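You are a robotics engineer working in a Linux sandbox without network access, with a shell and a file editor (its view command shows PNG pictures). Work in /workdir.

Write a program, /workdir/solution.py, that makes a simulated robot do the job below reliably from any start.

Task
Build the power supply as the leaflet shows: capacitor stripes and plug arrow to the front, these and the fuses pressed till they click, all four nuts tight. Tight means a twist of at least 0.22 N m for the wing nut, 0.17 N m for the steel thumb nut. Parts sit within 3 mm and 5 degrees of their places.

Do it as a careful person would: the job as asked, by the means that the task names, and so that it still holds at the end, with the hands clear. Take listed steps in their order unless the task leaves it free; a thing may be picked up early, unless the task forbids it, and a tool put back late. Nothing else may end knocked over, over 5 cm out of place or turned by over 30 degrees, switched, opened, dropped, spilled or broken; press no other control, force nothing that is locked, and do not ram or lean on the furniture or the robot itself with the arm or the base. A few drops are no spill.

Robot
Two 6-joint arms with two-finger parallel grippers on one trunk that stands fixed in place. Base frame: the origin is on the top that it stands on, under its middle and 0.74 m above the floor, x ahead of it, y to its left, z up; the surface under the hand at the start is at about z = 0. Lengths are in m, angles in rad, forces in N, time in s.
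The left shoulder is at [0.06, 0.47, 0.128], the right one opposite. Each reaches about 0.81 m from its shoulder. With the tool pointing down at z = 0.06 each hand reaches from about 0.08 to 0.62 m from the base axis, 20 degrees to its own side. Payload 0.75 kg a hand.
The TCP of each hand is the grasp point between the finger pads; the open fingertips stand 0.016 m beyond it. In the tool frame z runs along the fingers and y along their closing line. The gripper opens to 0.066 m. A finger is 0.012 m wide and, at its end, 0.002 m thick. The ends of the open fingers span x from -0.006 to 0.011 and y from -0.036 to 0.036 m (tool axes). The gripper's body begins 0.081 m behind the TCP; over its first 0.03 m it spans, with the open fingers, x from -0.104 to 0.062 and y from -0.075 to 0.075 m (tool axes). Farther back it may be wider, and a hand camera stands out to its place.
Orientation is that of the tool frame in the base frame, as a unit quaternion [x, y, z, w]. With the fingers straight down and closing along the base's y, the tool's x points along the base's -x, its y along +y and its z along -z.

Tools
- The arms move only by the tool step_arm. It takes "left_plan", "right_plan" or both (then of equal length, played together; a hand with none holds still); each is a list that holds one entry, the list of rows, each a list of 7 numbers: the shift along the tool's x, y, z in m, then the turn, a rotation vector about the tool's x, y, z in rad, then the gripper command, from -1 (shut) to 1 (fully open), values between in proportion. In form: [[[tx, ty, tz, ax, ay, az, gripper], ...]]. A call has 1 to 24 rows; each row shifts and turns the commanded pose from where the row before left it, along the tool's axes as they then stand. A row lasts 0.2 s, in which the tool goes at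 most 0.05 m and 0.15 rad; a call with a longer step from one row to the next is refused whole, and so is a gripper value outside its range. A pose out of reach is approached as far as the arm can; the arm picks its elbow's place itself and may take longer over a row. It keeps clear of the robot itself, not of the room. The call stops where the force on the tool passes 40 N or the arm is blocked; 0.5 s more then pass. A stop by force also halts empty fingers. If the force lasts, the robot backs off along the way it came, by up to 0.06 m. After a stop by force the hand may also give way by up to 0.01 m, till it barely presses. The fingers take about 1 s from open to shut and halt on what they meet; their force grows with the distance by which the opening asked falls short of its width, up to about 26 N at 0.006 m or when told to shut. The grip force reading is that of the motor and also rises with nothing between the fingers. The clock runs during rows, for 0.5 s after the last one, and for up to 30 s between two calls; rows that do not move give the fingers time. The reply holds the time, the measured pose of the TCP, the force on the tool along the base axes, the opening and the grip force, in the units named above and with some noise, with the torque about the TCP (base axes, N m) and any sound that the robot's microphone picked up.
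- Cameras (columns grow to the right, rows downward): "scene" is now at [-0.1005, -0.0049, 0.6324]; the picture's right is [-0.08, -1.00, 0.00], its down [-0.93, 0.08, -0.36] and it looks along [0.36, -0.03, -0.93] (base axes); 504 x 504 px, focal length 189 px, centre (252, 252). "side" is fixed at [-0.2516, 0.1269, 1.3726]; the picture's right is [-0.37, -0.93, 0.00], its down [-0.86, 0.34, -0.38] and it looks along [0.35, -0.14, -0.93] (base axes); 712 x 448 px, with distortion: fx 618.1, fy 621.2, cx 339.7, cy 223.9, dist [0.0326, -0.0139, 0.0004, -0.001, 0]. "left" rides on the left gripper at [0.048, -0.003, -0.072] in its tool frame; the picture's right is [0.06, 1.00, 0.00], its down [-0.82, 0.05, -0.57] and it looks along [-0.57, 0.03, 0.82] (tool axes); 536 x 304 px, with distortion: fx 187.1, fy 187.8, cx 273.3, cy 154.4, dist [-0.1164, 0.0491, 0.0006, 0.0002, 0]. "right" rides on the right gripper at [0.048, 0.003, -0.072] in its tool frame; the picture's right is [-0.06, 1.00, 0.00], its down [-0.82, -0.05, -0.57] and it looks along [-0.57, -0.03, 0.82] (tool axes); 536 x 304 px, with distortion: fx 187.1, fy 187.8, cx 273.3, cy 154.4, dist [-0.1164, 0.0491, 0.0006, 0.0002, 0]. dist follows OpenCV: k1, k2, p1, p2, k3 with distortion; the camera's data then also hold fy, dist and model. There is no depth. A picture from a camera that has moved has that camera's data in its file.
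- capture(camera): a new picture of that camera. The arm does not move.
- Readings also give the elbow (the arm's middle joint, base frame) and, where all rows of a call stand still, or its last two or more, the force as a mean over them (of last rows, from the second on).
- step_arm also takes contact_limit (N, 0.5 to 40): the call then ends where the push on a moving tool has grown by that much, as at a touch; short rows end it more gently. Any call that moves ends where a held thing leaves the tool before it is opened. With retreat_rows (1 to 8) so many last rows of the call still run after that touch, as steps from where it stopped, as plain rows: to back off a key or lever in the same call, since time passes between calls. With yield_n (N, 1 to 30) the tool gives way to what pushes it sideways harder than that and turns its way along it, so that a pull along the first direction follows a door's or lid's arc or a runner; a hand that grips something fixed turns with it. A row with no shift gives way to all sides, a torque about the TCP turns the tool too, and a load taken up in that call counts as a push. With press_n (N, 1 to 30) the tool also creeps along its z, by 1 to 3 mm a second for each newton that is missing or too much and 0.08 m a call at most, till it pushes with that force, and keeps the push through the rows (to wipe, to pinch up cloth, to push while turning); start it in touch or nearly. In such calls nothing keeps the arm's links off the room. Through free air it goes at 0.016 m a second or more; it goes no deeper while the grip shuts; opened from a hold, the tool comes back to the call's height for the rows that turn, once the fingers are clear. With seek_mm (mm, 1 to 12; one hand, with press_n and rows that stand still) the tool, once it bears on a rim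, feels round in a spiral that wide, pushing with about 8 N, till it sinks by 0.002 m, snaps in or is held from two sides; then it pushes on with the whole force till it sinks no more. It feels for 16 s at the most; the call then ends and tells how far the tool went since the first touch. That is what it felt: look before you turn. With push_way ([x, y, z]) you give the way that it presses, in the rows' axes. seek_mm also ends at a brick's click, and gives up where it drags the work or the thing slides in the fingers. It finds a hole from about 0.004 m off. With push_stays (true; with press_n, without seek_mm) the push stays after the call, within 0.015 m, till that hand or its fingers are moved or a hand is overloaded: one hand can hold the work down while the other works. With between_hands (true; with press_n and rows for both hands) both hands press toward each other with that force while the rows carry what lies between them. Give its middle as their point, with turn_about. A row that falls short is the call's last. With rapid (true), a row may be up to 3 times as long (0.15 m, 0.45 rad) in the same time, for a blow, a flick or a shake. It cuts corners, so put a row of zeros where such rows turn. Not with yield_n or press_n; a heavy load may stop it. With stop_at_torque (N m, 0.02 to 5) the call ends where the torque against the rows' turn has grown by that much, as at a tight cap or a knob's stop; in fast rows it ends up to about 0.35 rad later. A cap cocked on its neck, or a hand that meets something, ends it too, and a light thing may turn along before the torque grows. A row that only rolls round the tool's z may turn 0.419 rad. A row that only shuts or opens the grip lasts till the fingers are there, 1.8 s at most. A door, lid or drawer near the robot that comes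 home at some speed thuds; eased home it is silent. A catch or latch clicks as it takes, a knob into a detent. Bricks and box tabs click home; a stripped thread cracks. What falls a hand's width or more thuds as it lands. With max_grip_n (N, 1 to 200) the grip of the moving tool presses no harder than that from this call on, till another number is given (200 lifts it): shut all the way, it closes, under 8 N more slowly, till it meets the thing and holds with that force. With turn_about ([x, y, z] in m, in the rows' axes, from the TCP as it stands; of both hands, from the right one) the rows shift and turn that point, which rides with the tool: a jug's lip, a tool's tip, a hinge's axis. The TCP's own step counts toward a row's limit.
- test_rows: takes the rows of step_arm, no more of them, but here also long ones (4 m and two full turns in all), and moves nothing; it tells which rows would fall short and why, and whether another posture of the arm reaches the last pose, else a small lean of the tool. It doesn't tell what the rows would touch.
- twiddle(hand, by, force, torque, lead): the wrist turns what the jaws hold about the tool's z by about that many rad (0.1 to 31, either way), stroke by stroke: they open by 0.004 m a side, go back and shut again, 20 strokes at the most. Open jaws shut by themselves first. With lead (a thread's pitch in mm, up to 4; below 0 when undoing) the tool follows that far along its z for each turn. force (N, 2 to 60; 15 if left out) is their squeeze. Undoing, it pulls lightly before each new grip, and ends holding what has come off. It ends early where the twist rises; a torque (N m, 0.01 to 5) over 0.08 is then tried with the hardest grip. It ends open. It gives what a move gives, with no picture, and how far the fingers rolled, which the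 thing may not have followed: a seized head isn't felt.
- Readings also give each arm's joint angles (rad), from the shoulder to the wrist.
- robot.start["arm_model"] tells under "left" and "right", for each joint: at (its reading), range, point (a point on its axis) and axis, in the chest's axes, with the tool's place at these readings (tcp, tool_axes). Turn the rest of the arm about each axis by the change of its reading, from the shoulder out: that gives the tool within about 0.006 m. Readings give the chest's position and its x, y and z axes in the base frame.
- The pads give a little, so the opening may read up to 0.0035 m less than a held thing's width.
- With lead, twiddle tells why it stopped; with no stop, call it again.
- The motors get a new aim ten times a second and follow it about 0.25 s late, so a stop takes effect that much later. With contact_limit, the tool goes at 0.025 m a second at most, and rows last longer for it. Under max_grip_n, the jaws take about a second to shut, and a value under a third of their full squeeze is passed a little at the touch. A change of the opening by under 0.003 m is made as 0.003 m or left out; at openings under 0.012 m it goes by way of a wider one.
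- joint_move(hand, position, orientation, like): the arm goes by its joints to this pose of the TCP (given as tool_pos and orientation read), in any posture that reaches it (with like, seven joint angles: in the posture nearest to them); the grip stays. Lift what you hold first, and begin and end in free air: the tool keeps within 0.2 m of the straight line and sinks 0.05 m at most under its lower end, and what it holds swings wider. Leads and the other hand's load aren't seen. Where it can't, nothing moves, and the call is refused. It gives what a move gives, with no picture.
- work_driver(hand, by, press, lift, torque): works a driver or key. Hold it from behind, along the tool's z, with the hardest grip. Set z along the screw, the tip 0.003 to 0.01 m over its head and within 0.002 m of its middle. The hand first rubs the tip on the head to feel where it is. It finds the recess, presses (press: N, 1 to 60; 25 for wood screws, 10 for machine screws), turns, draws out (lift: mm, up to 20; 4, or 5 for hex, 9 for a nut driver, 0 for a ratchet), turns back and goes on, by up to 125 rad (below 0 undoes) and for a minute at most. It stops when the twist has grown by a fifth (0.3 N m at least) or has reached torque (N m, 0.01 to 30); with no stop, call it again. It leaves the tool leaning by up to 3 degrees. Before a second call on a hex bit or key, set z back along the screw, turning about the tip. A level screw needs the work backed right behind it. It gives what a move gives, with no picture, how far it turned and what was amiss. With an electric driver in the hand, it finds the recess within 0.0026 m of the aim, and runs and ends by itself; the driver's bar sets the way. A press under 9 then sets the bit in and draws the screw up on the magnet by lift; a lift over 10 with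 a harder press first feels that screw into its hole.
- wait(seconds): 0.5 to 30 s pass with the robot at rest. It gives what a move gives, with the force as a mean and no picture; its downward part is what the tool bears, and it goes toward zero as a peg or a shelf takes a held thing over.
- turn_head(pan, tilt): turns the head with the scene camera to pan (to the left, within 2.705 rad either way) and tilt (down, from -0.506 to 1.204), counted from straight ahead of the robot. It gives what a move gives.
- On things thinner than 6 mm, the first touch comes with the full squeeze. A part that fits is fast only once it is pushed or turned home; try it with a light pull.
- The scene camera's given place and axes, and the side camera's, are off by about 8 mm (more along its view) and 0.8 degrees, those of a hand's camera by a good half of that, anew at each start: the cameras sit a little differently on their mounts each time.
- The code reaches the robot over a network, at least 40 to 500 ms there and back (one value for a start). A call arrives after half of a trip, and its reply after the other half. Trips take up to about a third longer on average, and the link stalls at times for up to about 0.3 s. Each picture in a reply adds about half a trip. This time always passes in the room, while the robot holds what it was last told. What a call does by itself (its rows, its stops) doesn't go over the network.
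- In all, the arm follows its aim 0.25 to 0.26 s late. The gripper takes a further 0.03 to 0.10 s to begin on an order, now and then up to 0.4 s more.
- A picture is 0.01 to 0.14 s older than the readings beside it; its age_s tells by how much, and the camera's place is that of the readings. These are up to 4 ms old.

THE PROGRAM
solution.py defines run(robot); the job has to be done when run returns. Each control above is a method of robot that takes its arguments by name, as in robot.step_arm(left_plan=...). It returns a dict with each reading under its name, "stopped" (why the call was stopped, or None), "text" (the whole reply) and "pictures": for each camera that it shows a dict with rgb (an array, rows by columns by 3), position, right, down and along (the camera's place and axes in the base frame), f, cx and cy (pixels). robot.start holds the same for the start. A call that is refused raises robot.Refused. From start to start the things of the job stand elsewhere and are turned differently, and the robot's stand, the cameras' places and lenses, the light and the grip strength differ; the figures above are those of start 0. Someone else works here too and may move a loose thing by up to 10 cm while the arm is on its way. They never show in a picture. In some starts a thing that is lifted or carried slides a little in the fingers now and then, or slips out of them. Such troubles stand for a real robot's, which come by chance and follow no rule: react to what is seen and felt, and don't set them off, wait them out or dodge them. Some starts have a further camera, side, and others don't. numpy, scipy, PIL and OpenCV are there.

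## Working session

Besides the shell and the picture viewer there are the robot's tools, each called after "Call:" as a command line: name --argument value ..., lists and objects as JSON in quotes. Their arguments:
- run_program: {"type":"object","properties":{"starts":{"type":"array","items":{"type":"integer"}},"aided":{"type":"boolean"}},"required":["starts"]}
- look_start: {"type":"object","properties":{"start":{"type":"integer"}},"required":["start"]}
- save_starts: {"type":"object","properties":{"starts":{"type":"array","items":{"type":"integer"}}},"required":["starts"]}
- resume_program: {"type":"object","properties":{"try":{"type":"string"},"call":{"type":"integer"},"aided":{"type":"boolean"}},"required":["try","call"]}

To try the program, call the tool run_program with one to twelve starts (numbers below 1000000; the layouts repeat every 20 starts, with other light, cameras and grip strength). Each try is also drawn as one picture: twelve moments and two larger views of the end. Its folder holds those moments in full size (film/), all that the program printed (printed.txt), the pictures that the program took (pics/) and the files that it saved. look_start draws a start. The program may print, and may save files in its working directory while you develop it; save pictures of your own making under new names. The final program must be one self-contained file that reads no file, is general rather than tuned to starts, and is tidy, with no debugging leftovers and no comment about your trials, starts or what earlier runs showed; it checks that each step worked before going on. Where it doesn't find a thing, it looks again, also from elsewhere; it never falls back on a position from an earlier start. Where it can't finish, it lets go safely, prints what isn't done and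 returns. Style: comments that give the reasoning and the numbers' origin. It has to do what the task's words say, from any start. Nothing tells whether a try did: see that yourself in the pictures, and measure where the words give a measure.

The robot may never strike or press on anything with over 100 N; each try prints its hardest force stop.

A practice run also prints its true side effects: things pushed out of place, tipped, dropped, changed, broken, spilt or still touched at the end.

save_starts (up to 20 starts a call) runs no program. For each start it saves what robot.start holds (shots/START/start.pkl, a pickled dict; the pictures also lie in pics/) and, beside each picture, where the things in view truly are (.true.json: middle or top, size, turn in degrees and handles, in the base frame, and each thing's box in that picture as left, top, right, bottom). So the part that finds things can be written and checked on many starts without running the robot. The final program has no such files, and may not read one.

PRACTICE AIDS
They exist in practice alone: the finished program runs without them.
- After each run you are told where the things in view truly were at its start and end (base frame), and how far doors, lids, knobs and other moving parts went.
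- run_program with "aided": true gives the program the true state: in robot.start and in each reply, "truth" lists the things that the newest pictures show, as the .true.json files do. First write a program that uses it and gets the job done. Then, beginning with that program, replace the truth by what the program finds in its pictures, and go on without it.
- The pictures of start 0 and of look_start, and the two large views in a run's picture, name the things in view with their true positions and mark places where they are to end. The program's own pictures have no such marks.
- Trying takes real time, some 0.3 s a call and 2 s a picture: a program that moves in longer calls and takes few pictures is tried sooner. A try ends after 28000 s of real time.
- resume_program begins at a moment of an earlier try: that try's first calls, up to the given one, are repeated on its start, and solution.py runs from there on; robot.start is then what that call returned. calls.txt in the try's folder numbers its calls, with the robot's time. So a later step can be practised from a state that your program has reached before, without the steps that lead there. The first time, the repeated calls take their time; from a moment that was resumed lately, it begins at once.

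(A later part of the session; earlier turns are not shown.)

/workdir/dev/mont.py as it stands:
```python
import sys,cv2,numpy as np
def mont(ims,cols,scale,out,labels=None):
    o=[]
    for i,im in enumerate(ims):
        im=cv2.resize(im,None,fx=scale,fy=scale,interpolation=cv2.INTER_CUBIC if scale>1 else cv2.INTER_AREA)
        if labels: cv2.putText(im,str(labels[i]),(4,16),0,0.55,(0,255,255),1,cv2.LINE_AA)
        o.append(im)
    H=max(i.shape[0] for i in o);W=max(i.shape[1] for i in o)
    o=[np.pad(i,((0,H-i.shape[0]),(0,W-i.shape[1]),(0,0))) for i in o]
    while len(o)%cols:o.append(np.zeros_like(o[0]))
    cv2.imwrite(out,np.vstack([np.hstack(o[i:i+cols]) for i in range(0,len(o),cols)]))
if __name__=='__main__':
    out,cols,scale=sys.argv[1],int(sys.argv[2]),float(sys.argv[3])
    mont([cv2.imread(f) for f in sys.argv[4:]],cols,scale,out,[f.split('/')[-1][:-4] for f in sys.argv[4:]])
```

View /tmp/a.png

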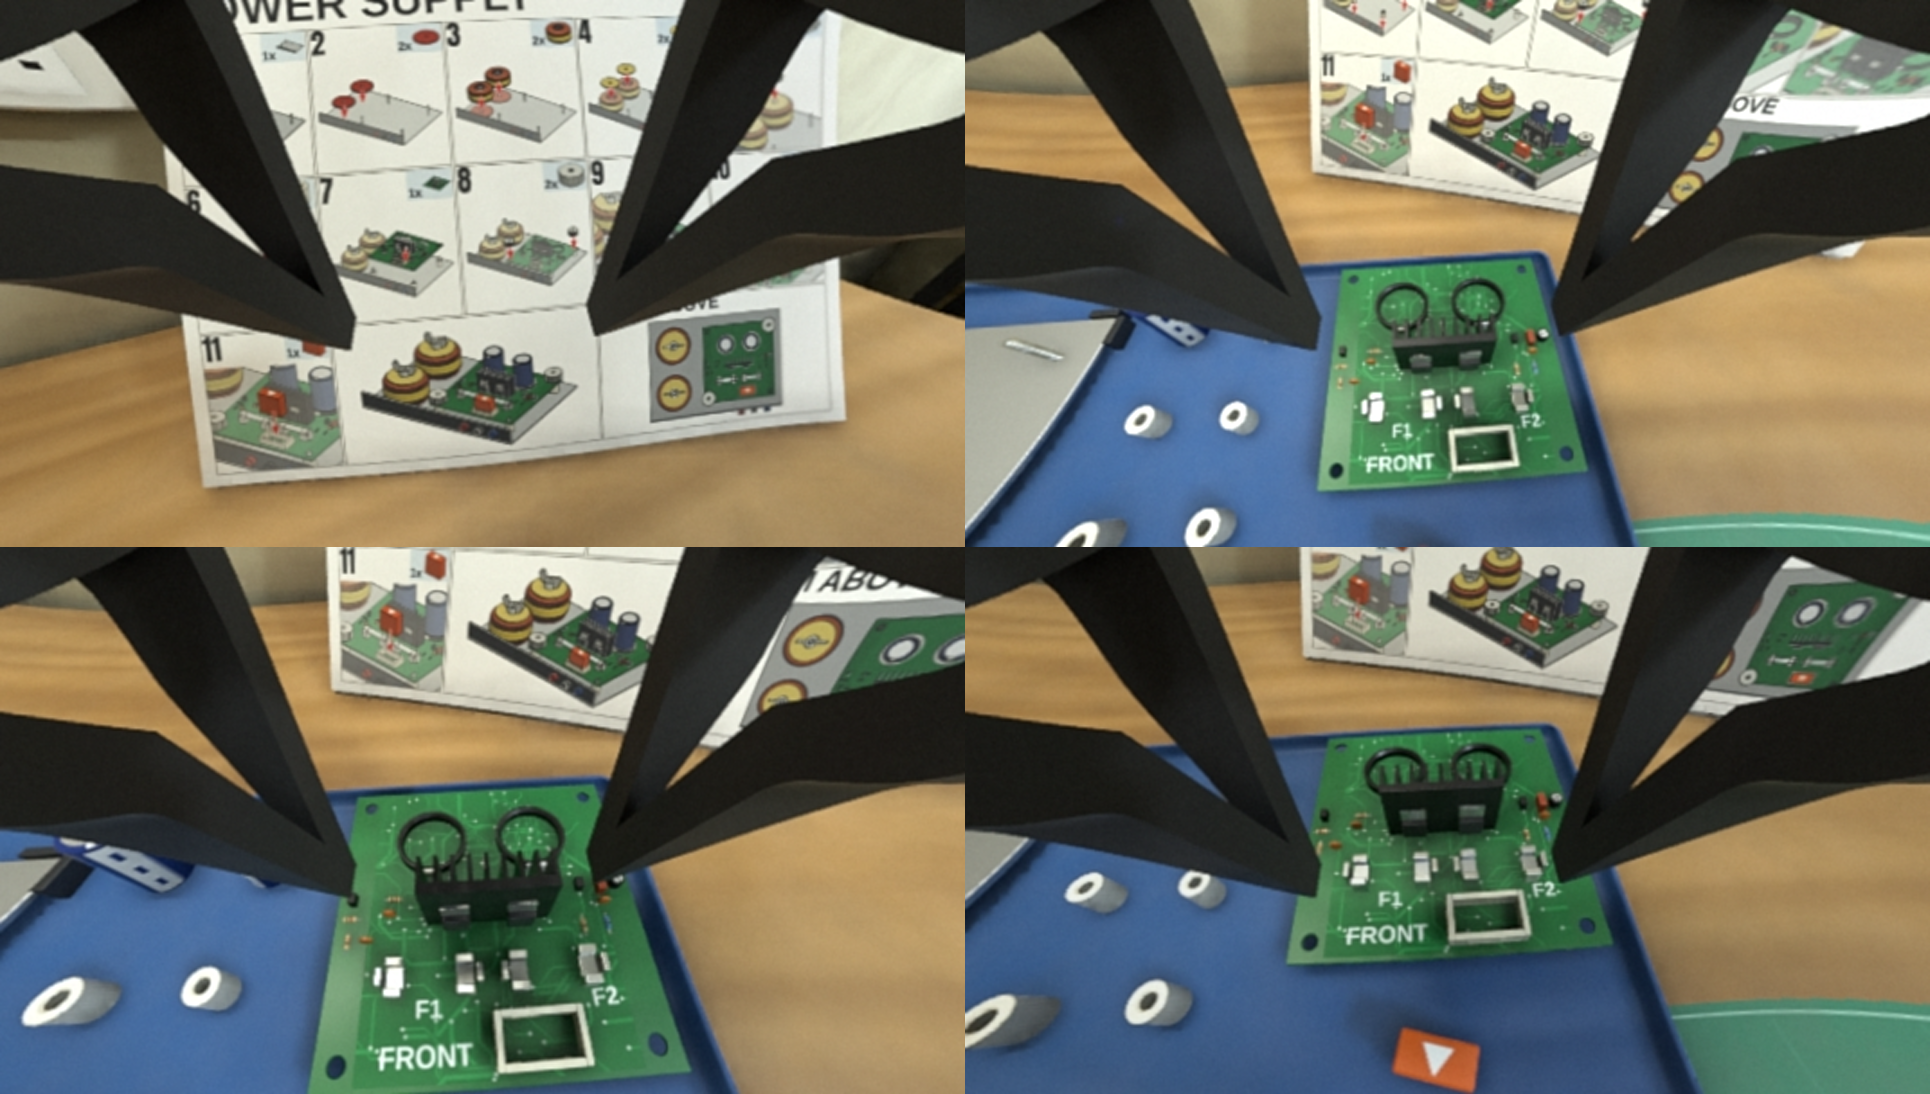

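View /tmp/b.png

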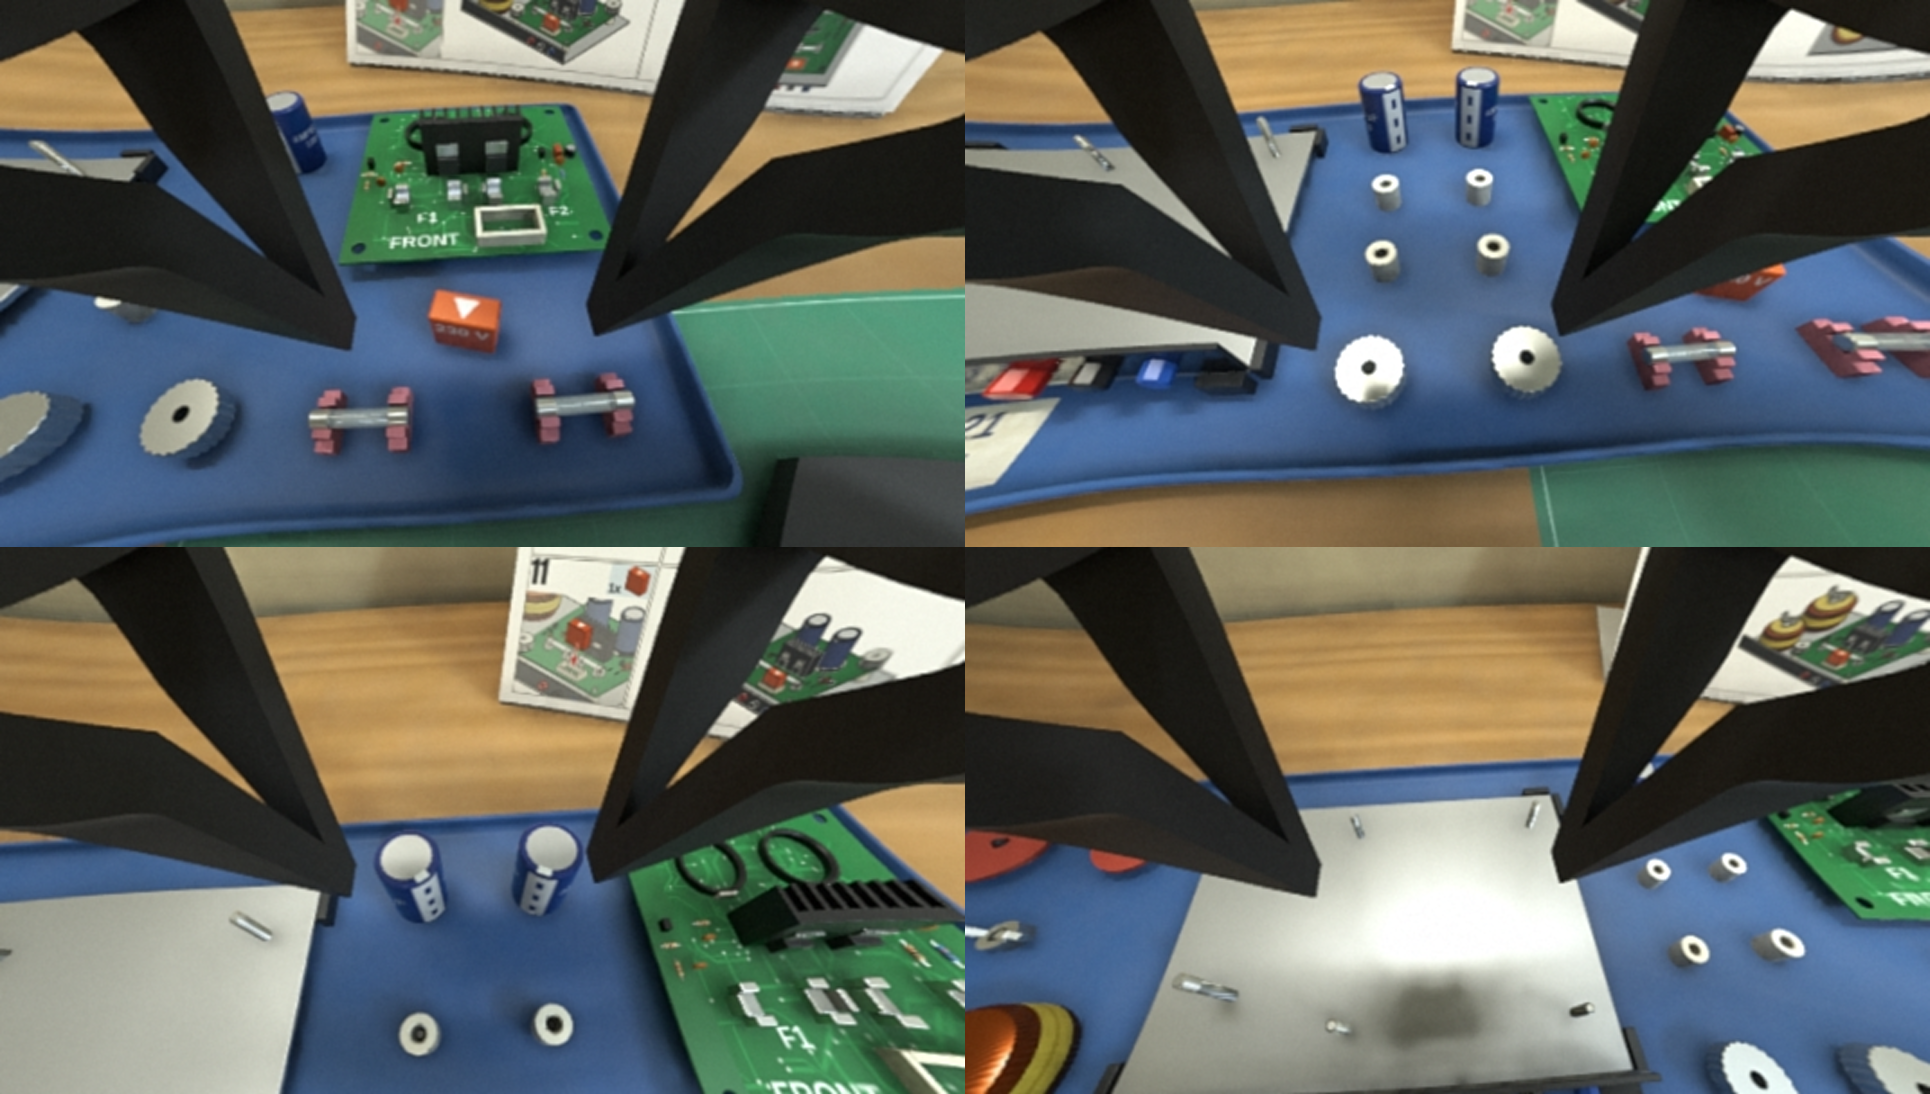

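View /tmp/c.png

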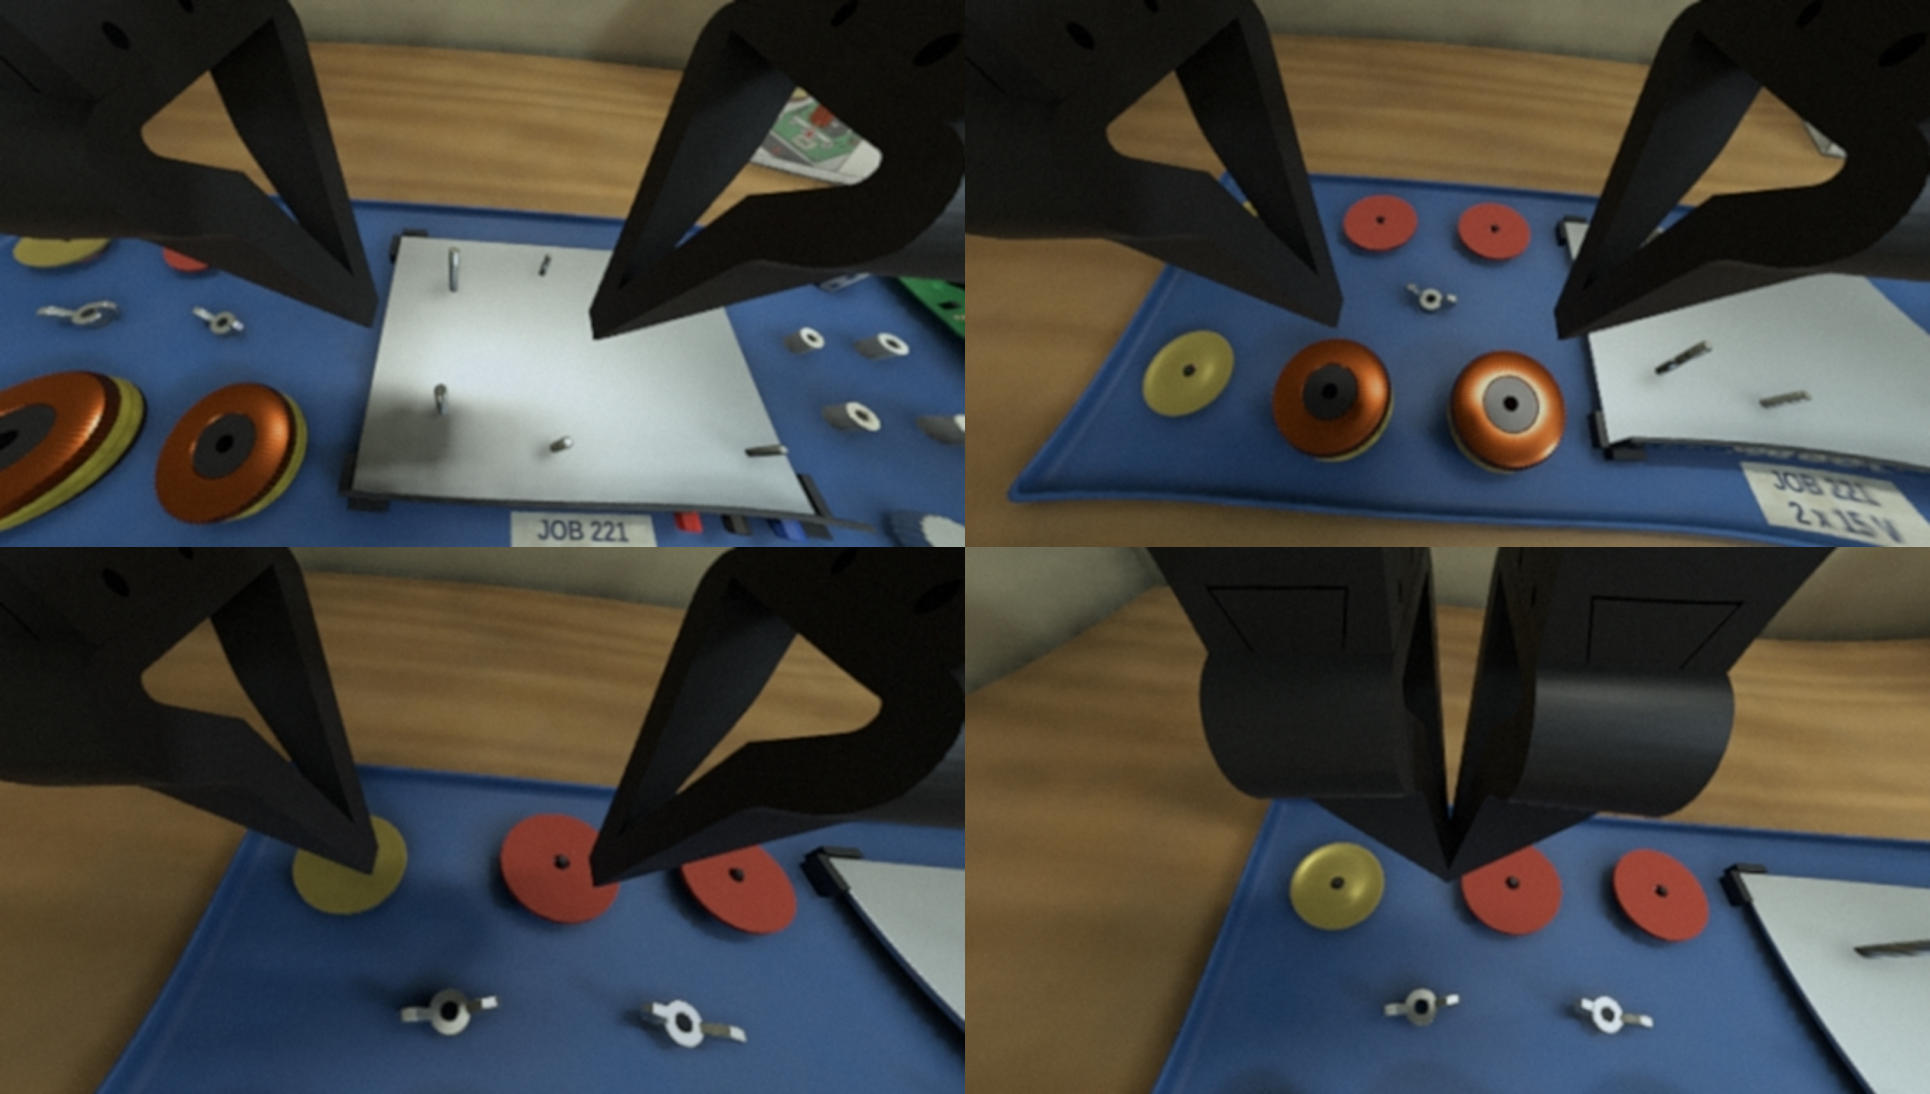

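```bash
cd /workdir
cat > dev/base0.py <<'EOF'
import numpy as np, time, pickle
from scipy.spatial.transform import Rotation as Rot
DOWN=np.diag([-1.,1,-1])
def Rz(a): return Rot.from_rotvec([0,0,a]).as_matrix()
def Ry(a): return Rot.from_rotvec([0,a,0]).as_matrix()
def Rx(a): return Rot.from_rotvec([a,0,0]).as_matrix()
LOG=[]
class Arm:
    def __init__(s,robot,h):
        s.r=robot; s.h=h; s.upd(robot.start); s.cp,s.cR=s.p.copy(),s.R.copy(); s.g=1
    def upd(s,o):
        s.o=o; s.p=np.array(o[s.h+'_tool_pos']); s.R=Rot.from_quat(o[s.h+'_orientation']).as_matrix()
    def rec(s,kind,**k):
        LOG.append(dict(kind=kind,h=s.h,cp=s.cp.copy(),cR=s.cR.copy(),g=s.g,o={a:b for a,b in s.o.items() if a not in('pictures','truth')},**k))
    def jm(s,p,R):
        o=s.r.joint_move(hand=s.h,position=[float(x) for x in p],orientation=[float(x) for x in Rot.from_matrix(R).as_quat()]); s.upd(o); s.cp,s.cR=np.array(p,float),R; s.rec('jm'); return o
    def go(s,p,R,g=None,hold=0,**kw):
        if g is not None: s.g=g
        p=np.array(p,float)
        rv=Rot.from_matrix(s.cR.T@R).as_rotvec()
        n=int(max(1,np.ceil(np.linalg.norm(p-s.cp)/0.04),np.ceil(np.linalg.norm(rv)/0.145)))
        rows=[];Rc=s.cR
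        for i in range(n):
            rows.append([*map(float,Rc.T@(p-s.cp)/n),*map(float,rv/n),s.g]); Rc=Rc@Rot.from_rotvec(rv/n).as_matrix()
        rows+=[[0,0,0,0,0,0,s.g]]*hold
        for i in range(0,len(rows),24):
            o=s.r.step_arm(**{s.h+'_plan':[rows[i:i+24]]},**kw); s.upd(o)
        s.cp,s.cR=p,R
        s.rec('go')
        if o['stopped']: print(s.h,'go',p,'stopped',o['stopped'])
        return o
    def cap(s,**k):
        o=s.r.capture(camera=s.h); s.rec('cap',pic=o['pictures'][s.h],**k)
EOF
cat dev/base0.py > solution.py; cat >> solution.py <<'EOF'
def run(robot):
    t0=time.time()
    rng=np.random.default_rng(int(robot.start['left_tool_pos'][0]*1e4))
    A={h:Arm(robot,h) for h in('left','right')}
    for h,sg in(('left',1),('right',-1)):
        o=A[h].jm([0.27,sg*0.27,0.2],DOWN)
    print(o['text'][:200])
    for h,sg in(('left',1),('right',-1)):
        a=A[h]
        a.go([0.27,sg*0.0,0.16],DOWN,hold=2)
        for g in(1,0.5,0,-0.5,-1):
            a.go(a.cp,a.cR,g,hold=1); a.cap(tag='finger')
        a.g=0.0
        ys=np.linspace(-0.05,0.31,26)
        for i,y in enumerate(ys):
            z=rng.uniform(0.095,0.17)
            yaw=rng.uniform(-0.7,0.7)
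            if i in(6,7,15): yaw=1.4
            if i in(10,11,18): yaw=-1.4
            R=Rz(yaw)@Ry(rng.uniform(-0.15,0.3))@Rx(rng.uniform(-0.15,0.15))@DOWN
            if i%2: R=Rz(yaw)@DOWN
            p=np.array([rng.uniform(0.23,0.33),sg*y,z])
            a.go(p,R,g=1,hold=3); a.cap(tag='rand')
        # hysteresis loops
        c=np.array([0.27,sg*0.2,0.085])
        a.go(c,DOWN,hold=3); a.cap(tag='loop')
        for ax in range(3):
            for d in (2,4,6,8,6,4,2,0,-2):
                a.go(c+np.eye(3)[ax]*d*1e-3*(2 if ax==2 else 1),DOWN,hold=1); a.cap(tag='loop')
        a.go([0.27,sg*0.27,0.2],DOWN)
    pickle.dump((robot.start,LOG),open('log.pkl','wb'))
    print('real',t0,time.time()-t0)
EOF
```

```text
(no output)
```

Call:
run_program --starts '[0,1,2,3]' --aided true

```text
start 0: the program ran to its end; ended at 212 s after 242 calls; force stops 0; side effects: none; picture: runs/005_start0/film.png
truly, at the start (base frame, m): red rubber pad middle [0.327, 0.235, 0.016], turned -90.0 degrees; ring transformer middle [0.203, 0.24, 0.019], turned -90.0 degrees; clamp disc middle [0.32, 0.323, 0.016], turned -90.0 degrees; red rubber pad middle [0.327, 0.153, 0.016], turned -90.0 degrees; ring transformer middle [0.203, 0.153, 0.019], turned -90.0 degrees; clamp disc middle [0.21, 0.323, 0.016], turned -90.0 degrees; white spacer middle [0.28, -0.175, 0.012], turned -90.0 degrees; white spacer middle [0.235, -0.175, 0.012], turned -90.0 degrees; white spacer middle [0.28, -0.223, 0.012], turned -90.0 degrees; white spacer middle [0.235, -0.223, 0.012], turned -90.0 degrees; regulator board middle [0.307, -0.33, 0.031], turned -90.0 degrees; wing nut middle [0.268, 0.277, 0.014], turned -78.0 degrees; wing nut middle [0.268, 0.195, 0.014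], turned -103.0 degrees; steel thumb nut middle [0.185, -0.173, 0.012], turned -90.0 degrees; steel thumb nut middle [0.185, -0.227, 0.012], turned -90.0 degrees; blue capacitor middle [0.337, -0.173, 0.025], turned -55.0 degrees
truly, at the end (base frame, m): red rubber pad middle [0.327, 0.235, 0.016], turned -90.0 degrees; ring transformer middle [0.203, 0.24, 0.019], turned -90.0 degrees; clamp disc middle [0.32, 0.323, 0.016], turned -90.0 degrees; red rubber pad middle [0.327, 0.153, 0.016], turned -90.0 degrees; ring transformer middle [0.203, 0.153, 0.019], turned -90.0 degrees; clamp disc middle [0.21, 0.323, 0.016], turned -90.0 degrees; white spacer middle [0.28, -0.175, 0.012], turned -90.0 degrees; white spacer middle [0.235, -0.175, 0.012], turned -90.0 degrees; white spacer middle [0.28, -0.223, 0.012], turned -90.0 degrees; white spacer middle [0.235, -0.223, 0.012], turned -90.0 degrees; regulator board middle [0.307, -0.33, 0.031], turned -90.0 degrees; wing nut middle [0.251, 0.227, 0.014], turned -77.0 degrees; wing nut middle [0.268, 0.195, 0.014], turned -103.0 degrees; steel thumb nut middle [0.185, -0.173, 0.012], turned -90.0 degrees; steel thumb nut middle [0.185, -0.227, 0.012], turned -90.0 degrees; blue capacitor middle [0.337, -0.173, 0.025], turned -55.0 degrees
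time_s: 3.0
left_tool_pos: [0.2713, 0.2707, 0.1946]
left_orientation: [0.002, 1.0, 0.009, -0.008]
left_contact_force: [3.4, -2.0, 1.2]
left_torque: [0.11, 0.04, -0.02]
left_grip_width: 0.0659
left_gri
real 1798935198.064022 310.87553882598877

start 1: the program ran to its end; ended at 286 s after 242 calls; force stops 0; side effects: none; picture: runs/005_start1/film.png
truly, at the start (base frame, m): red rubber pad middle [0.327, 0.235, 0.016], turned -90.0 degrees; ring transformer middle [0.203, 0.24, 0.019], turned -90.0 degrees; clamp disc middle [0.32, 0.323, 0.016], turned -90.0 degrees; red rubber pad middle [0.327, 0.153, 0.016], turned -90.0 degrees; ring transformer middle [0.203, 0.153, 0.019], turned -90.0 degrees; clamp disc middle [0.21, 0.323, 0.016], turned -90.0 degrees; white spacer middle [0.28, -0.175, 0.012], turned -90.0 degrees; white spacer middle [0.235, -0.175, 0.012], turned -90.0 degrees; white spacer middle [0.28, -0.223, 0.012], turned -90.0 degrees; white spacer middle [0.235, -0.223, 0.012], turned -90.0 degrees; regulator board middle [0.307, -0.33, 0.031], turned -90.0 degrees; wing nut middle [0.268, 0.277, 0.014], turned -78.0 degrees; wing nut middle [0.268, 0.195, 0.014], turned -103.0 degrees; steel thumb nut middle [0.185, -0.173, 0.012], turned -90.0 degrees; steel thumb nut middle [0.185, -0.227, 0.012], turned -90.0 degrees; blue capacitor middle [0.337, -0.173, 0.025], turned -55.0 degrees
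truly, at the end (base frame, m): red rubber pad middle [0.327, 0.235, 0.016], turned -90.0 degrees; ring transformer middle [0.203, 0.24, 0.019], turned -90.0 degrees; clamp disc middle [0.32, 0.323, 0.016], turned -90.0 degrees; red rubber pad middle [0.327, 0.153, 0.016], turned -90.0 degrees; ring transformer middle [0.203, 0.153, 0.019], turned -90.0 degrees; clamp disc middle [0.21, 0.323, 0.016], turned -90.0 degrees; white spacer middle [0.28, -0.175, 0.012], turned -90.0 degrees; white spacer middle [0.235, -0.175, 0.012], turned -90.0 degrees; white spacer middle [0.28, -0.223, 0.012], turned -90.0 degrees; white spacer middle [0.235, -0.223, 0.012], turned -90.0 degrees; regulator board middle [0.307, -0.33, 0.031], turned -90.0 degrees; wing nut middle [0.268, 0.277, 0.014], turned -78.0 degrees; wing nut middle [0.268, 0.195, 0.014], turned -103.0 degrees; steel thumb nut middle [0.185, -0.173, 0.012], turned -90.0 degrees; steel thumb nut middle [0.185, -0.227, 0.012], turned -90.0 degrees; blue capacitor middle [0.337, -0.173, 0.025], turned -55.0 degrees
time_s: 3.5
left_tool_pos: [0.2698, 0.2693, 0.1945]
left_orientation: [0.001, 1.0, 0.008, -0.009]
left_contact_force: [3.3, -3.4, 1.3]
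left_torque: [0.11, 0.09, -0.01]
left_grip_width: 0.0661
left_gri
real 1798935199.050969 385.97791504859924

start 2: the program ran to its end; ended at 207 s after 242 calls; force stops 0; side effects: none; picture: runs/005_start2/film.png
truly, at the start (base frame, m): red rubber pad middle [0.327, 0.235, 0.016], turned -90.0 degrees; ring transformer middle [0.203, 0.24, 0.019], turned -90.0 degrees; clamp disc middle [0.32, 0.323, 0.016], turned -90.0 degrees; red rubber pad middle [0.327, 0.153, 0.016], turned -90.0 degrees; ring transformer middle [0.203, 0.153, 0.019], turned -90.0 degrees; clamp disc middle [0.21, 0.323, 0.016], turned -90.0 degrees; white spacer middle [0.28, -0.175, 0.012], turned -90.0 degrees; white spacer middle [0.235, -0.175, 0.012], turned -90.0 degrees; white spacer middle [0.28, -0.223, 0.012], turned -90.0 degrees; white spacer middle [0.235, -0.223, 0.012], turned -90.0 degrees; regulator board middle [0.307, -0.33, 0.031], turned -90.0 degrees; wing nut middle [0.268, 0.277, 0.014], turned -78.0 degrees; wing nut middle [0.268, 0.195, 0.014], turned -103.0 degrees; steel thumb nut middle [0.185, -0.173, 0.012], turned -90.0 degrees; steel thumb nut middle [0.185, -0.227, 0.012], turned -90.0 degrees; blue capacitor middle [0.337, -0.173, 0.025], turned -55.0 degrees
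truly, at the end (base frame, m): red rubber pad middle [0.327, 0.235, 0.016], turned -90.0 degrees; ring transformer middle [0.203, 0.24, 0.019], turned -90.0 degrees; clamp disc middle [0.32, 0.323, 0.016], turned -90.0 degrees; red rubber pad middle [0.327, 0.153, 0.016], turned -90.0 degrees; ring transformer middle [0.203, 0.153, 0.019], turned -90.0 degrees; clamp disc middle [0.21, 0.323, 0.016], turned -90.0 degrees; white spacer middle [0.28, -0.175, 0.012], turned -90.0 degrees; white spacer middle [0.235, -0.175, 0.012], turned -90.0 degrees; white spacer middle [0.28, -0.223, 0.012], turned -90.0 degrees; white spacer middle [0.235, -0.223, 0.012], turned -90.0 degrees; regulator board middle [0.307, -0.33, 0.031], turned -90.0 degrees; wing nut middle [0.266, 0.326, 0.014], turned -69.0 degrees; wing nut middle [0.268, 0.195, 0.014], turned -103.0 degrees; steel thumb nut middle [0.185, -0.173, 0.012], turned -90.0 degrees; steel thumb nut middle [0.185, -0.227, 0.012], turned -90.0 degrees; blue capacitor middle [0.337, -0.173, 0.025], turned -55.0 degrees
time_s: 3.3
left_tool_pos: [0.2697, 0.2687, 0.1942]
left_orientation: [0.001, 1.0, 0.008, -0.008]
left_contact_force: [2.4, -1.9, 1.5]
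left_torque: [0.04, 0.11, 0.02]
left_grip_width: 0.066
left_gripp
real 1798935198.9149845 308.9204249382019

start 3: the program ran to its end; ended at 283 s after 242 calls; force stops 0; side effects: none; picture: runs/005_start3/film.png
truly, at the start (base frame, m): red rubber pad middle [0.327, 0.235, 0.016], turned -90.0 degrees; ring transformer middle [0.203, 0.24, 0.019], turned -90.0 degrees; clamp disc middle [0.32, 0.323, 0.016], turned -90.0 degrees; red rubber pad middle [0.327, 0.153, 0.016], turned -90.0 degrees; ring transformer middle [0.203, 0.153, 0.019], turned -90.0 degrees; clamp disc middle [0.21, 0.323, 0.016], turned -90.0 degrees; white spacer middle [0.28, -0.175, 0.012], turned -90.0 degrees; white spacer middle [0.235, -0.175, 0.012], turned -90.0 degrees; white spacer middle [0.28, -0.223, 0.012], turned -90.0 degrees; white spacer middle [0.235, -0.223, 0.012], turned -90.0 degrees; regulator board middle [0.307, -0.33, 0.031], turned -90.0 degrees; wing nut middle [0.268, 0.277, 0.014], turned -78.0 degrees; wing nut middle [0.268, 0.195, 0.014], turned -103.0 degrees; steel thumb nut middle [0.185, -0.173, 0.012], turned -90.0 degrees; steel thumb nut middle [0.185, -0.227, 0.012], turned -90.0 degrees; blue capacitor middle [0.337, -0.173, 0.025], turned -55.0 degrees
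truly, at the end (base frame, m): red rubber pad middle [0.327, 0.235, 0.016], turned -90.0 degrees; ring transformer middle [0.203, 0.24, 0.019], turned -90.0 degrees; clamp disc middle [0.32, 0.323, 0.016], turned -90.0 degrees; red rubber pad middle [0.327, 0.153, 0.016], turned -90.0 degrees; ring transformer middle [0.203, 0.153, 0.019], turned -90.0 degrees; clamp disc middle [0.21, 0.323, 0.016], turned -90.0 degrees; white spacer middle [0.28, -0.175, 0.012], turned -90.0 degrees; white spacer middle [0.235, -0.175, 0.012], turned -90.0 degrees; white spacer middle [0.28, -0.223, 0.012], turned -90.0 degrees; white spacer middle [0.235, -0.223, 0.012], turned -90.0 degrees; regulator board middle [0.307, -0.33, 0.031], turned -90.0 degrees; wing nut middle [0.268, 0.277, 0.014], turned -78.0 degrees; wing nut middle [0.268, 0.195, 0.014], turned -103.0 degrees; steel thumb nut middle [0.185, -0.173, 0.012], turned -90.0 degrees; steel thumb nut middle [0.185, -0.227, 0.012], turned -90.0 degrees; blue capacitor middle [0.337, -0.173, 0.025], turned -55.0 degrees
time_s: 3.8
left_tool_pos: [0.2695, 0.2689, 0.194]
left_orientation: [0.001, 1.0, 0.006, -0.008]
left_contact_force: [2.7, -2.5, 0.6]
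left_torque: [0.11, 0.14, 0.02]
left_grip_width: 0.066
left_grippe
real 1798935198.9837496 384.0190041065216
```

```bash
cd /workdir && cat > dev/kin0.py <<'EOF'
import numpy as np,pickle,cv2
from scipy.spatial.transform import Rotation as Rot
np.set_printoptions(precision=3,suppress=True,linewidth=170)
J6=[0,1,3,4,5,6]
def exp(w): return cv2.Rodrigues(np.asarray(w,float))[0]
def log(R): return Rot.from_matrix(R).as_rotvec()
class Kin:
    def __init__(s,start,h):
        m=start['arm_model'][h]; c=np.array([0,0,0.128])
        s.q0=np.array(m['at'])[J6]; s.pt=np.array(m['point'])[J6]+c; s.ax=np.array(m['axis'])[J6]; s.ax/=np.linalg.norm(s.ax,axis=1)[:,None]
        s.p0=np.array(m['tcp'])+c; s.R0=Rot.from_matrix(np.array(m['tool_axes']).T).as_matrix()
    def fk(s,q):
        R=np.eye(3);t=np.zeros(3);A=[];P=[]
        for i in range(6):
            A.append(R@s.ax[i]);P.append(R@s.pt[i]+t)
            Ri=exp(s.ax[i]*(q[i]-s.q0[i])); t=t+R@(s.pt[i]-Ri@s.pt[i]); R=R@Ri
        p=R@s.p0+t;A=np.array(A);P=np.array(P)
        s.A,s.P=A,P
        return p,R@s.R0,np.vstack([np.cross(A,p-P).T,A.T])
    def ik(s,p,R,q):
        q=np.array(q,float)
        for _ in range(8):
            p1,R1,J=s.fk(q); q+=np.linalg.solve(J,np.r_[p-p1,log(R@R1.T)])
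        return q
EOF
cat > /tmp/a.py <<'EOF'
import sys;sys.path.insert(0,'/workdir/dev')
from kin0 import *
st,L=pickle.load(open('/workdir/runs/005_start0/log.pkl','rb'))
for h in('left','right'):
  for tr in (0,1):
    K=Kin(st,h)
    if tr: K.R0=K.R0.T
    E=[]
    for e in L:
        if e['h']!=h or e['kind']!='go':continue
        o=e['o'];q=np.array(o[h+'_joint angles'])[J6]
        p,R,J=K.fk(q)
        E.append(np.r_[(p-o[h+'_tool_pos'])*1e3,np.degrees(log(R@Rot.from_quat(o[h+'_orientation']).as_matrix().T))])
    print(h,tr,np.mean(E,0),np.std(E,0))
print(np.array([e['o']['chest position'] for e in L[:6]])*1e3)
EOF
python3 /tmp/a.py
```

```text
left 0 [-0.027 -0.044  0.045 -0.009  0.013 -0.005] [0.24  0.273 0.298 0.061 0.053 0.062]
left 1 [-0.027 -0.044  0.045  0.024 -1.091  0.053] [0.24  0.273 0.298 0.424 0.318 0.102]
right 0 [ 0.076 -0.012 -0.052 -0.022 -0.014  0.007] [0.225 0.267 0.229 0.067 0.07  0.058]
right 1 [ 0.076 -0.012 -0.052 -0.009 -1.13   0.   ] [0.225 0.267 0.229 0.45  0.32  0.076]
[[  0.1   0.1 127.9]
 [  0.1   0.1 127.9]
 [  0.1   0.1 127.9]
 [  0.1   0.1 127.9]
 [  0.1   0.1 127.9]
 [  0.1   0.1 127.9]]
```

```bash
cd /workdir && cat > /tmp/a.py <<'EOF'
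import sys;sys.path.insert(0,'/workdir/dev')
from kin0 import *
for s in range(4):
 st,L=pickle.load(open(f'/workdir/runs/005_start{s}/log.pkl','rb'))
 for h in('left','right'):
    K=Kin(st,h)
    D=[];T=[];M=[];qp=None;Q=[]
    for e in L:
        if e['h']!=h or e['kind']!='go':continue
        o=e['o'];q=np.array(o[h+'_joint angles'])[J6]
        q=K.ik(np.array(o[h+'_tool_pos']),Rot.from_quat(o[h+'_orientation']).as_matrix(),q)
        qc=K.ik(e['cp'],e['cR'],q)
        p,R,J=K.fk(q)
        T.append(-J.T@np.r_[o[h+'_contact_force'],o[h+'_torque']]);D.append(qc-q);M.append(q-(q if qp is None else qp));qp=q;Q.append(q)
    D=np.array(D);T=np.array(T);M=np.array(M)
    print(s,h,'kp',np.array([np.polyfit(D[:,i],T[:,i],1)[0] for i in range(6)]),'corr',np.array([np.corrcoef(D[:,i],T[:,i])[0,1] for i in range(6)]))
    print('   lag+ mrad',np.array([np.median(D[M[:,i]>0.01,i]) for i in range(6)])*1e3,'lag-',np.array([np.median(D[M[:,i]<-0.01,i]) for i in range(6)])*1e3)
    if s==0 and h=='right':
        np.set_printoptions(precision=1)
        for d,t,m in list(zip(D,T,M))[20:]: print(m*1e3,d*1e3,np.round(t*10,1))
        np.set_printoptions(precision=3)
EOF
python3 /tmp/a.py
```

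```text
0 left kp [-0.48  -0.023  0.028  0.451 -0.07   0.052] corr [-0.084 -0.063  0.052  0.215 -0.101  0.175]
   lag+ mrad [-108.97   217.078 -305.435  108.317  247.27  -225.477] lag- [ -82.534  178.882 -346.605  142.113  243.747 -185.524]
0 right kp [-3.352  2.979 -0.727 -0.096  1.612  0.397] corr [-0.171  0.182 -0.02  -0.007  0.037  0.356]
   lag+ mrad [-12.048  75.625 -79.485 -17.21   30.527 -51.794] lag- [ -4.825  43.009 -99.158 -17.623  26.566 -57.526]
[-69.9 109.6  17.2 169.   70.5 181.5] [-11.1  58.6 -80.1 -27.8  42.6 -41.8] [1.1 4.1 5.5 0.4 1.3 0.4]
[  -94.7  -101.9   -53.7  -163.2   -29.1 -1511.5] [ -4.4  46.1 -98.  -18.1  26.9 -57.4] [-3.4 -5.1 -0.1 -1.1  2.   0.2]
[ -86.4   35.9  -88.4  141.4  210.2 1228.2] [   0.7   71.6 -111.5  -21.3   44.   -33.5] [-0.4  2.7  0.8 -0.2 -0.3 -0.5]
[ 141.8 -149.3  367.5 -135.9 -391.2   26.7] [-13.1  43.  -74.4 -22.6  21.7 -54.7] [ 1.7  3.1 15.2  0.4  7.3  0.1]
[-215.6   12.9   34.4  221.4  -70.4 1257.5] [ -5.2  61.9 -89.5 -21.7  32.4 -35.5] [ 1.4  3.4  8.3 -0.8  2.9 -0.3]
[ 171.  -103.3   24.3 -225.9   99.4 -856.4] [-20.1  47.5 -70.6 -17.9  15.9 -73.5] [ 2.8  1.  11.6  1.   7.9 -0.3]
[-209.1  126.1 -258.6  159.3  394.4 -909.1] [   5.7   81.1 -117.4  -29.1   38.5  -40. ] [ -4.2  -2.9 -12.7  -0.2  -5.1   0.2]
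[ 202.8 -258.9  368.5 -153.3 -376.9   23.8] [-22.7  61.  -71.5 -24.5   9.  -67.5] [ 1.8 -0.1 10.9  0.1  6.1 -0.5]
[-230.4   30.   -50.4    1.4 -112.8   42.2] [ -8.3  80.6 -97.2  -9.3   3.9 -55. ] [ -0.2  -3.6 -13.7   0.2  -7.8  -0. ]
[132.5 -97.7  77.5  -9.1 152.2 190.8] [-20.6  68.5 -77.5 -16.5   8.6 -70.4] [ 2.   1.3 11.   1.   7.4 -0.3]
[  74.5 -126.5  247.5  -36.5 -243.7  480.5] [-50.2  69.  -65.2  -6.7 -12.1 -99.1] [-1.1  0.8 10.8 -0.4  5.2  0.1]
[-220.7   97.5 -250.4   38.2  281.  -582.4] [-12.6  87.7 -96.9 -18.3   3.4 -62.2] [ -0.6  -3.6 -12.4  -0.7  -4.1  -0.3]
[ 287.9  332.  -121.2   -0.9 -213.7  537. ] [-21.   60.7 -85.4 -17.1  21.5 -64.7] [ 0.1  0.7 -9.5  0.1 -7.2 -0.1]
[-3.   6.2 -5.3  0.  -0.9 -1. ] [-22.6  58.2 -84.8 -17.1  23.4 -68.3] [-0.2 -2.6 -9.8 -0.4 -5.7 -0.1]
[-5.5  2.1 -5.3  1.3  1.6 -6.1] [-21.7  59.7 -84.3 -18.4  22.9 -66.8] [  0.4  -3.5 -13.4  -0.6  -6.8  -0.6]
[-3.9  2.2 -0.9  0.  -1.3 -4. ] [-22.2  61.2 -88.3 -18.4  25.3 -67.3] [ -1.5  -4.6 -14.8  -1.2  -7.5  -0.4]
[-4.8  3.  -5.2 -0.5 -0.5 -2.6] [-21.9  61.9 -87.9 -17.9  26.9 -69.2] [  1.1  -2.8 -13.5   0.3  -6.9  -0.2]
[0. 0. 0. 0. 0. 0.] [-17.4  58.2 -83.  -17.9  25.8 -64.7] [ 0.4  3.4 -0.2 -0.4 -2.3 -0.1]
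[ 3.4 -0.5  1.   0.  -0.5  1.4] [-16.2  55.  -79.2 -17.9  25.2 -61.6] [ 0.9  1.6  4.8  0.   1.5 -0.1]
[5.  0.9 0.9 0.5 1.  2.8] [-16.7  50.4 -75.3 -18.4  23.1 -59.8] [ 1.2  0.9 10.9 -0.2  5.4 -0. ]
[ 7.3 -0.6  3.   0.  -2.5  7.2] [-19.4  47.4 -73.6 -18.4  24.6 -62.4] [ 1.4 -1.3  7.   0.1  4.7 -0.1]
[ 3.5  0.3  4.5 -0.7 -0.5  3.8] [-18.2  43.4 -73.4 -17.7  24.1 -61.6] [ 3.3  1.9 14.8  1.3  7.9  0.1]
[ 0.4 -0.1 -0.3 -0.   0.4  0.4] [-19.7  51.8 -83.9 -17.7  26.2 -63.1] [ 0.8 -2.3 -4.4 -0.4 -2.2 -0.5]
[ 1.3 -0.3 -5.   0.8  0.9  1. ] [-17.5  56.8 -85.  -18.4  26.7 -60.5] [ -1.6  -5.3 -12.9  -1.2  -4.8  -0.1]
[ 3.5  2.1 -4.9 -1.9  1.6  4.4] [-17.5  59.4 -86.2 -16.5  26.5 -61.4] [ -1.4  -5.3 -16.3  -1.1  -7.5  -0.2]
[ 2.7  3.5 -5.5  1.3  0.3  2.1] [-16.7  60.6 -86.8 -17.8  27.6 -60. ] [  2.6  -4.5 -14.4   0.8  -6.1  -0.3]
[0. 0. 0. 0. 0. 0.] [-20.2  55.9 -80.7 -17.8  26.2 -63.5] [ 2.7 -0.4 -3.3  0.7 -1.6 -0.4]
[0. 0. 0. 0. 0. 0.] [-23.7  51.1 -74.5 -17.8  24.8 -67. ] [-2.   1.2  4.5 -1.3  2.   0.1]
[-3.2 -0.8  5.2 -0.7  0.1 -0.9] [-24.   47.2 -73.6 -17.1  23.3 -69.7] [-1.9 -1.7  9.  -1.7  6.1 -0.5]
[-3.1  0.9  5.4 -0.7 -1.8 -2.8] [-24.5  41.6 -72.9 -16.4  23.8 -70.5] [ 0.8  2.1 13.8 -0.4  7.2 -0.1]
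[-6.6 -3.2  3.7  1.8  0.8 -7.5] [-21.5  40.2 -70.6 -18.2  21.6 -66.7] [-0.7 -0.8 11.5 -1.   7.2 -0.3]
[-0.9 -4.   0.5  1.   9.2 -1.3] [-17.   42.7 -84.2 -19.1  27.  -61.8] [ 0.8 -8.1 -5.6  0.1  1.3 -0.2]
[ 1.9 -6.2 -4.2 -1.4 12.   2.7] [-18.9  42.9 -87.2 -17.7  28.3 -64.5] [ 0.1 -8.  -7.  -0.7  0.7 -0.4]
[ 0.1 -3.2 -8.6 -1.4 13.4  1. ] [-19.   40.3 -86.1 -16.3  28.2 -65.5] [-1.3 -6.4 -3.4 -1.3  2.2 -0.3]
[ 0.1 -8.2 -8.5  1.1 15.  -2.2] [-19.1  42.8 -85.2 -17.5  26.4 -63.3] [ 0.6 -7.5 -4.8 -0.2  1.6 -0.4]
[ 0.4  1.2 -0.8 -1.  -6.   0.8] [-19.5  47.2 -76.8 -16.5  19.2 -64.1] [ 3.8  1.3  7.1  1.3  2.7 -0.2]
[ -0.9  -1.3   3.    1.1 -13.3  -1.5] [-18.7  54.3 -72.4 -17.6  19.3 -62.6] [-0.3  1.1  8.2 -0.8  3.5  0.1]
[  0.4   0.5   9.2  -1.4 -18.1   0.9] [-19.1  59.8 -74.3 -16.1  24.  -63.5] [ 1.1  6.3  2.4  0.4 -2.8  0.1]
[ -0.1   5.4   5.1   0.1 -10.5  -0.3] [-19.   60.5 -72.3 -16.2  21.3 -63.3] [ 0.4  5.3  5.5 -0.6  0.2 -0.6]
[ -0.2   4.8   8.2   1.5 -14.6  -1.1] [-18.8  62.1 -73.6 -17.7  22.7 -62.1] [ 0.9  4.4  3.7  0.2 -0.6  0.1]
[-149.  -292.   -77.7   -1.8  393.4 -140.2] [-18.6  69.1 -93.8 -16.   12.3 -70.4] [ 0.2 -4.6 -6.1 -0.5 -0.  -0.2]
1 left kp [ 16.427  -3.271 128.047   8.602 -35.425   1.61 ] corr [ 0.212 -0.083  0.744  0.165 -0.205  0.281]
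   lag+ mrad [-0.806 -4.685 -2.39   3.173  4.622  1.794] lag- [ -4.009 -26.098 -12.217  -0.856  -2.02   -7.513]
1 right kp [-0.265  0.946 -3.919 -0.07   4.984  0.021] corr [-0.197  0.182 -0.405 -0.049  0.525  0.204]
   lag+ mrad [-240.792  182.342 -317.514  158.723  138.941 -532.526] lag- [-137.206  223.61  -270.213  158.308  137.028 -525.521]
2 left kp [-2.378  1.265 -7.265  3.238 16.132  0.544] corr [-0.062  0.044 -0.181  0.38   0.313  0.152]
   lag+ mrad [-15.843  28.658 -42.137  35.56   -2.443  -2.155] lag- [-13.471  11.697 -48.643  34.302  -6.551 -10.262]
2 right kp [ 16.968  -8.085 129.752  21.871 -85.35    1.31 ] corr [ 0.197 -0.179  0.785  0.381 -0.434  0.227]
   lag+ mrad [ 1.075 -4.056  0.461  2.037  2.572  3.715] lag- [ -2.112 -24.965 -12.093  -1.57   -4.933  -3.83 ]
3 left kp [  6.315  -1.598 114.851  14.272 -61.65   -0.214] corr [ 0.08  -0.046  0.759  0.348 -0.484 -0.038]
   lag+ mrad [ 2.497 -5.743  2.634  1.779 -0.395  1.018] lag- [ -2.31  -28.758  -9.464  -1.562  -9.611  -4.952]
3 right kp [ 14.724   2.958 102.848   2.973 -79.2     0.022] corr [ 0.217  0.074  0.756  0.072 -0.506  0.004]
   lag+ mrad [ 1.594 -4.569 -2.833  0.389  5.863  1.159] lag- [ -3.446 -27.049 -15.015  -2.84   -1.6    -7.441]
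```

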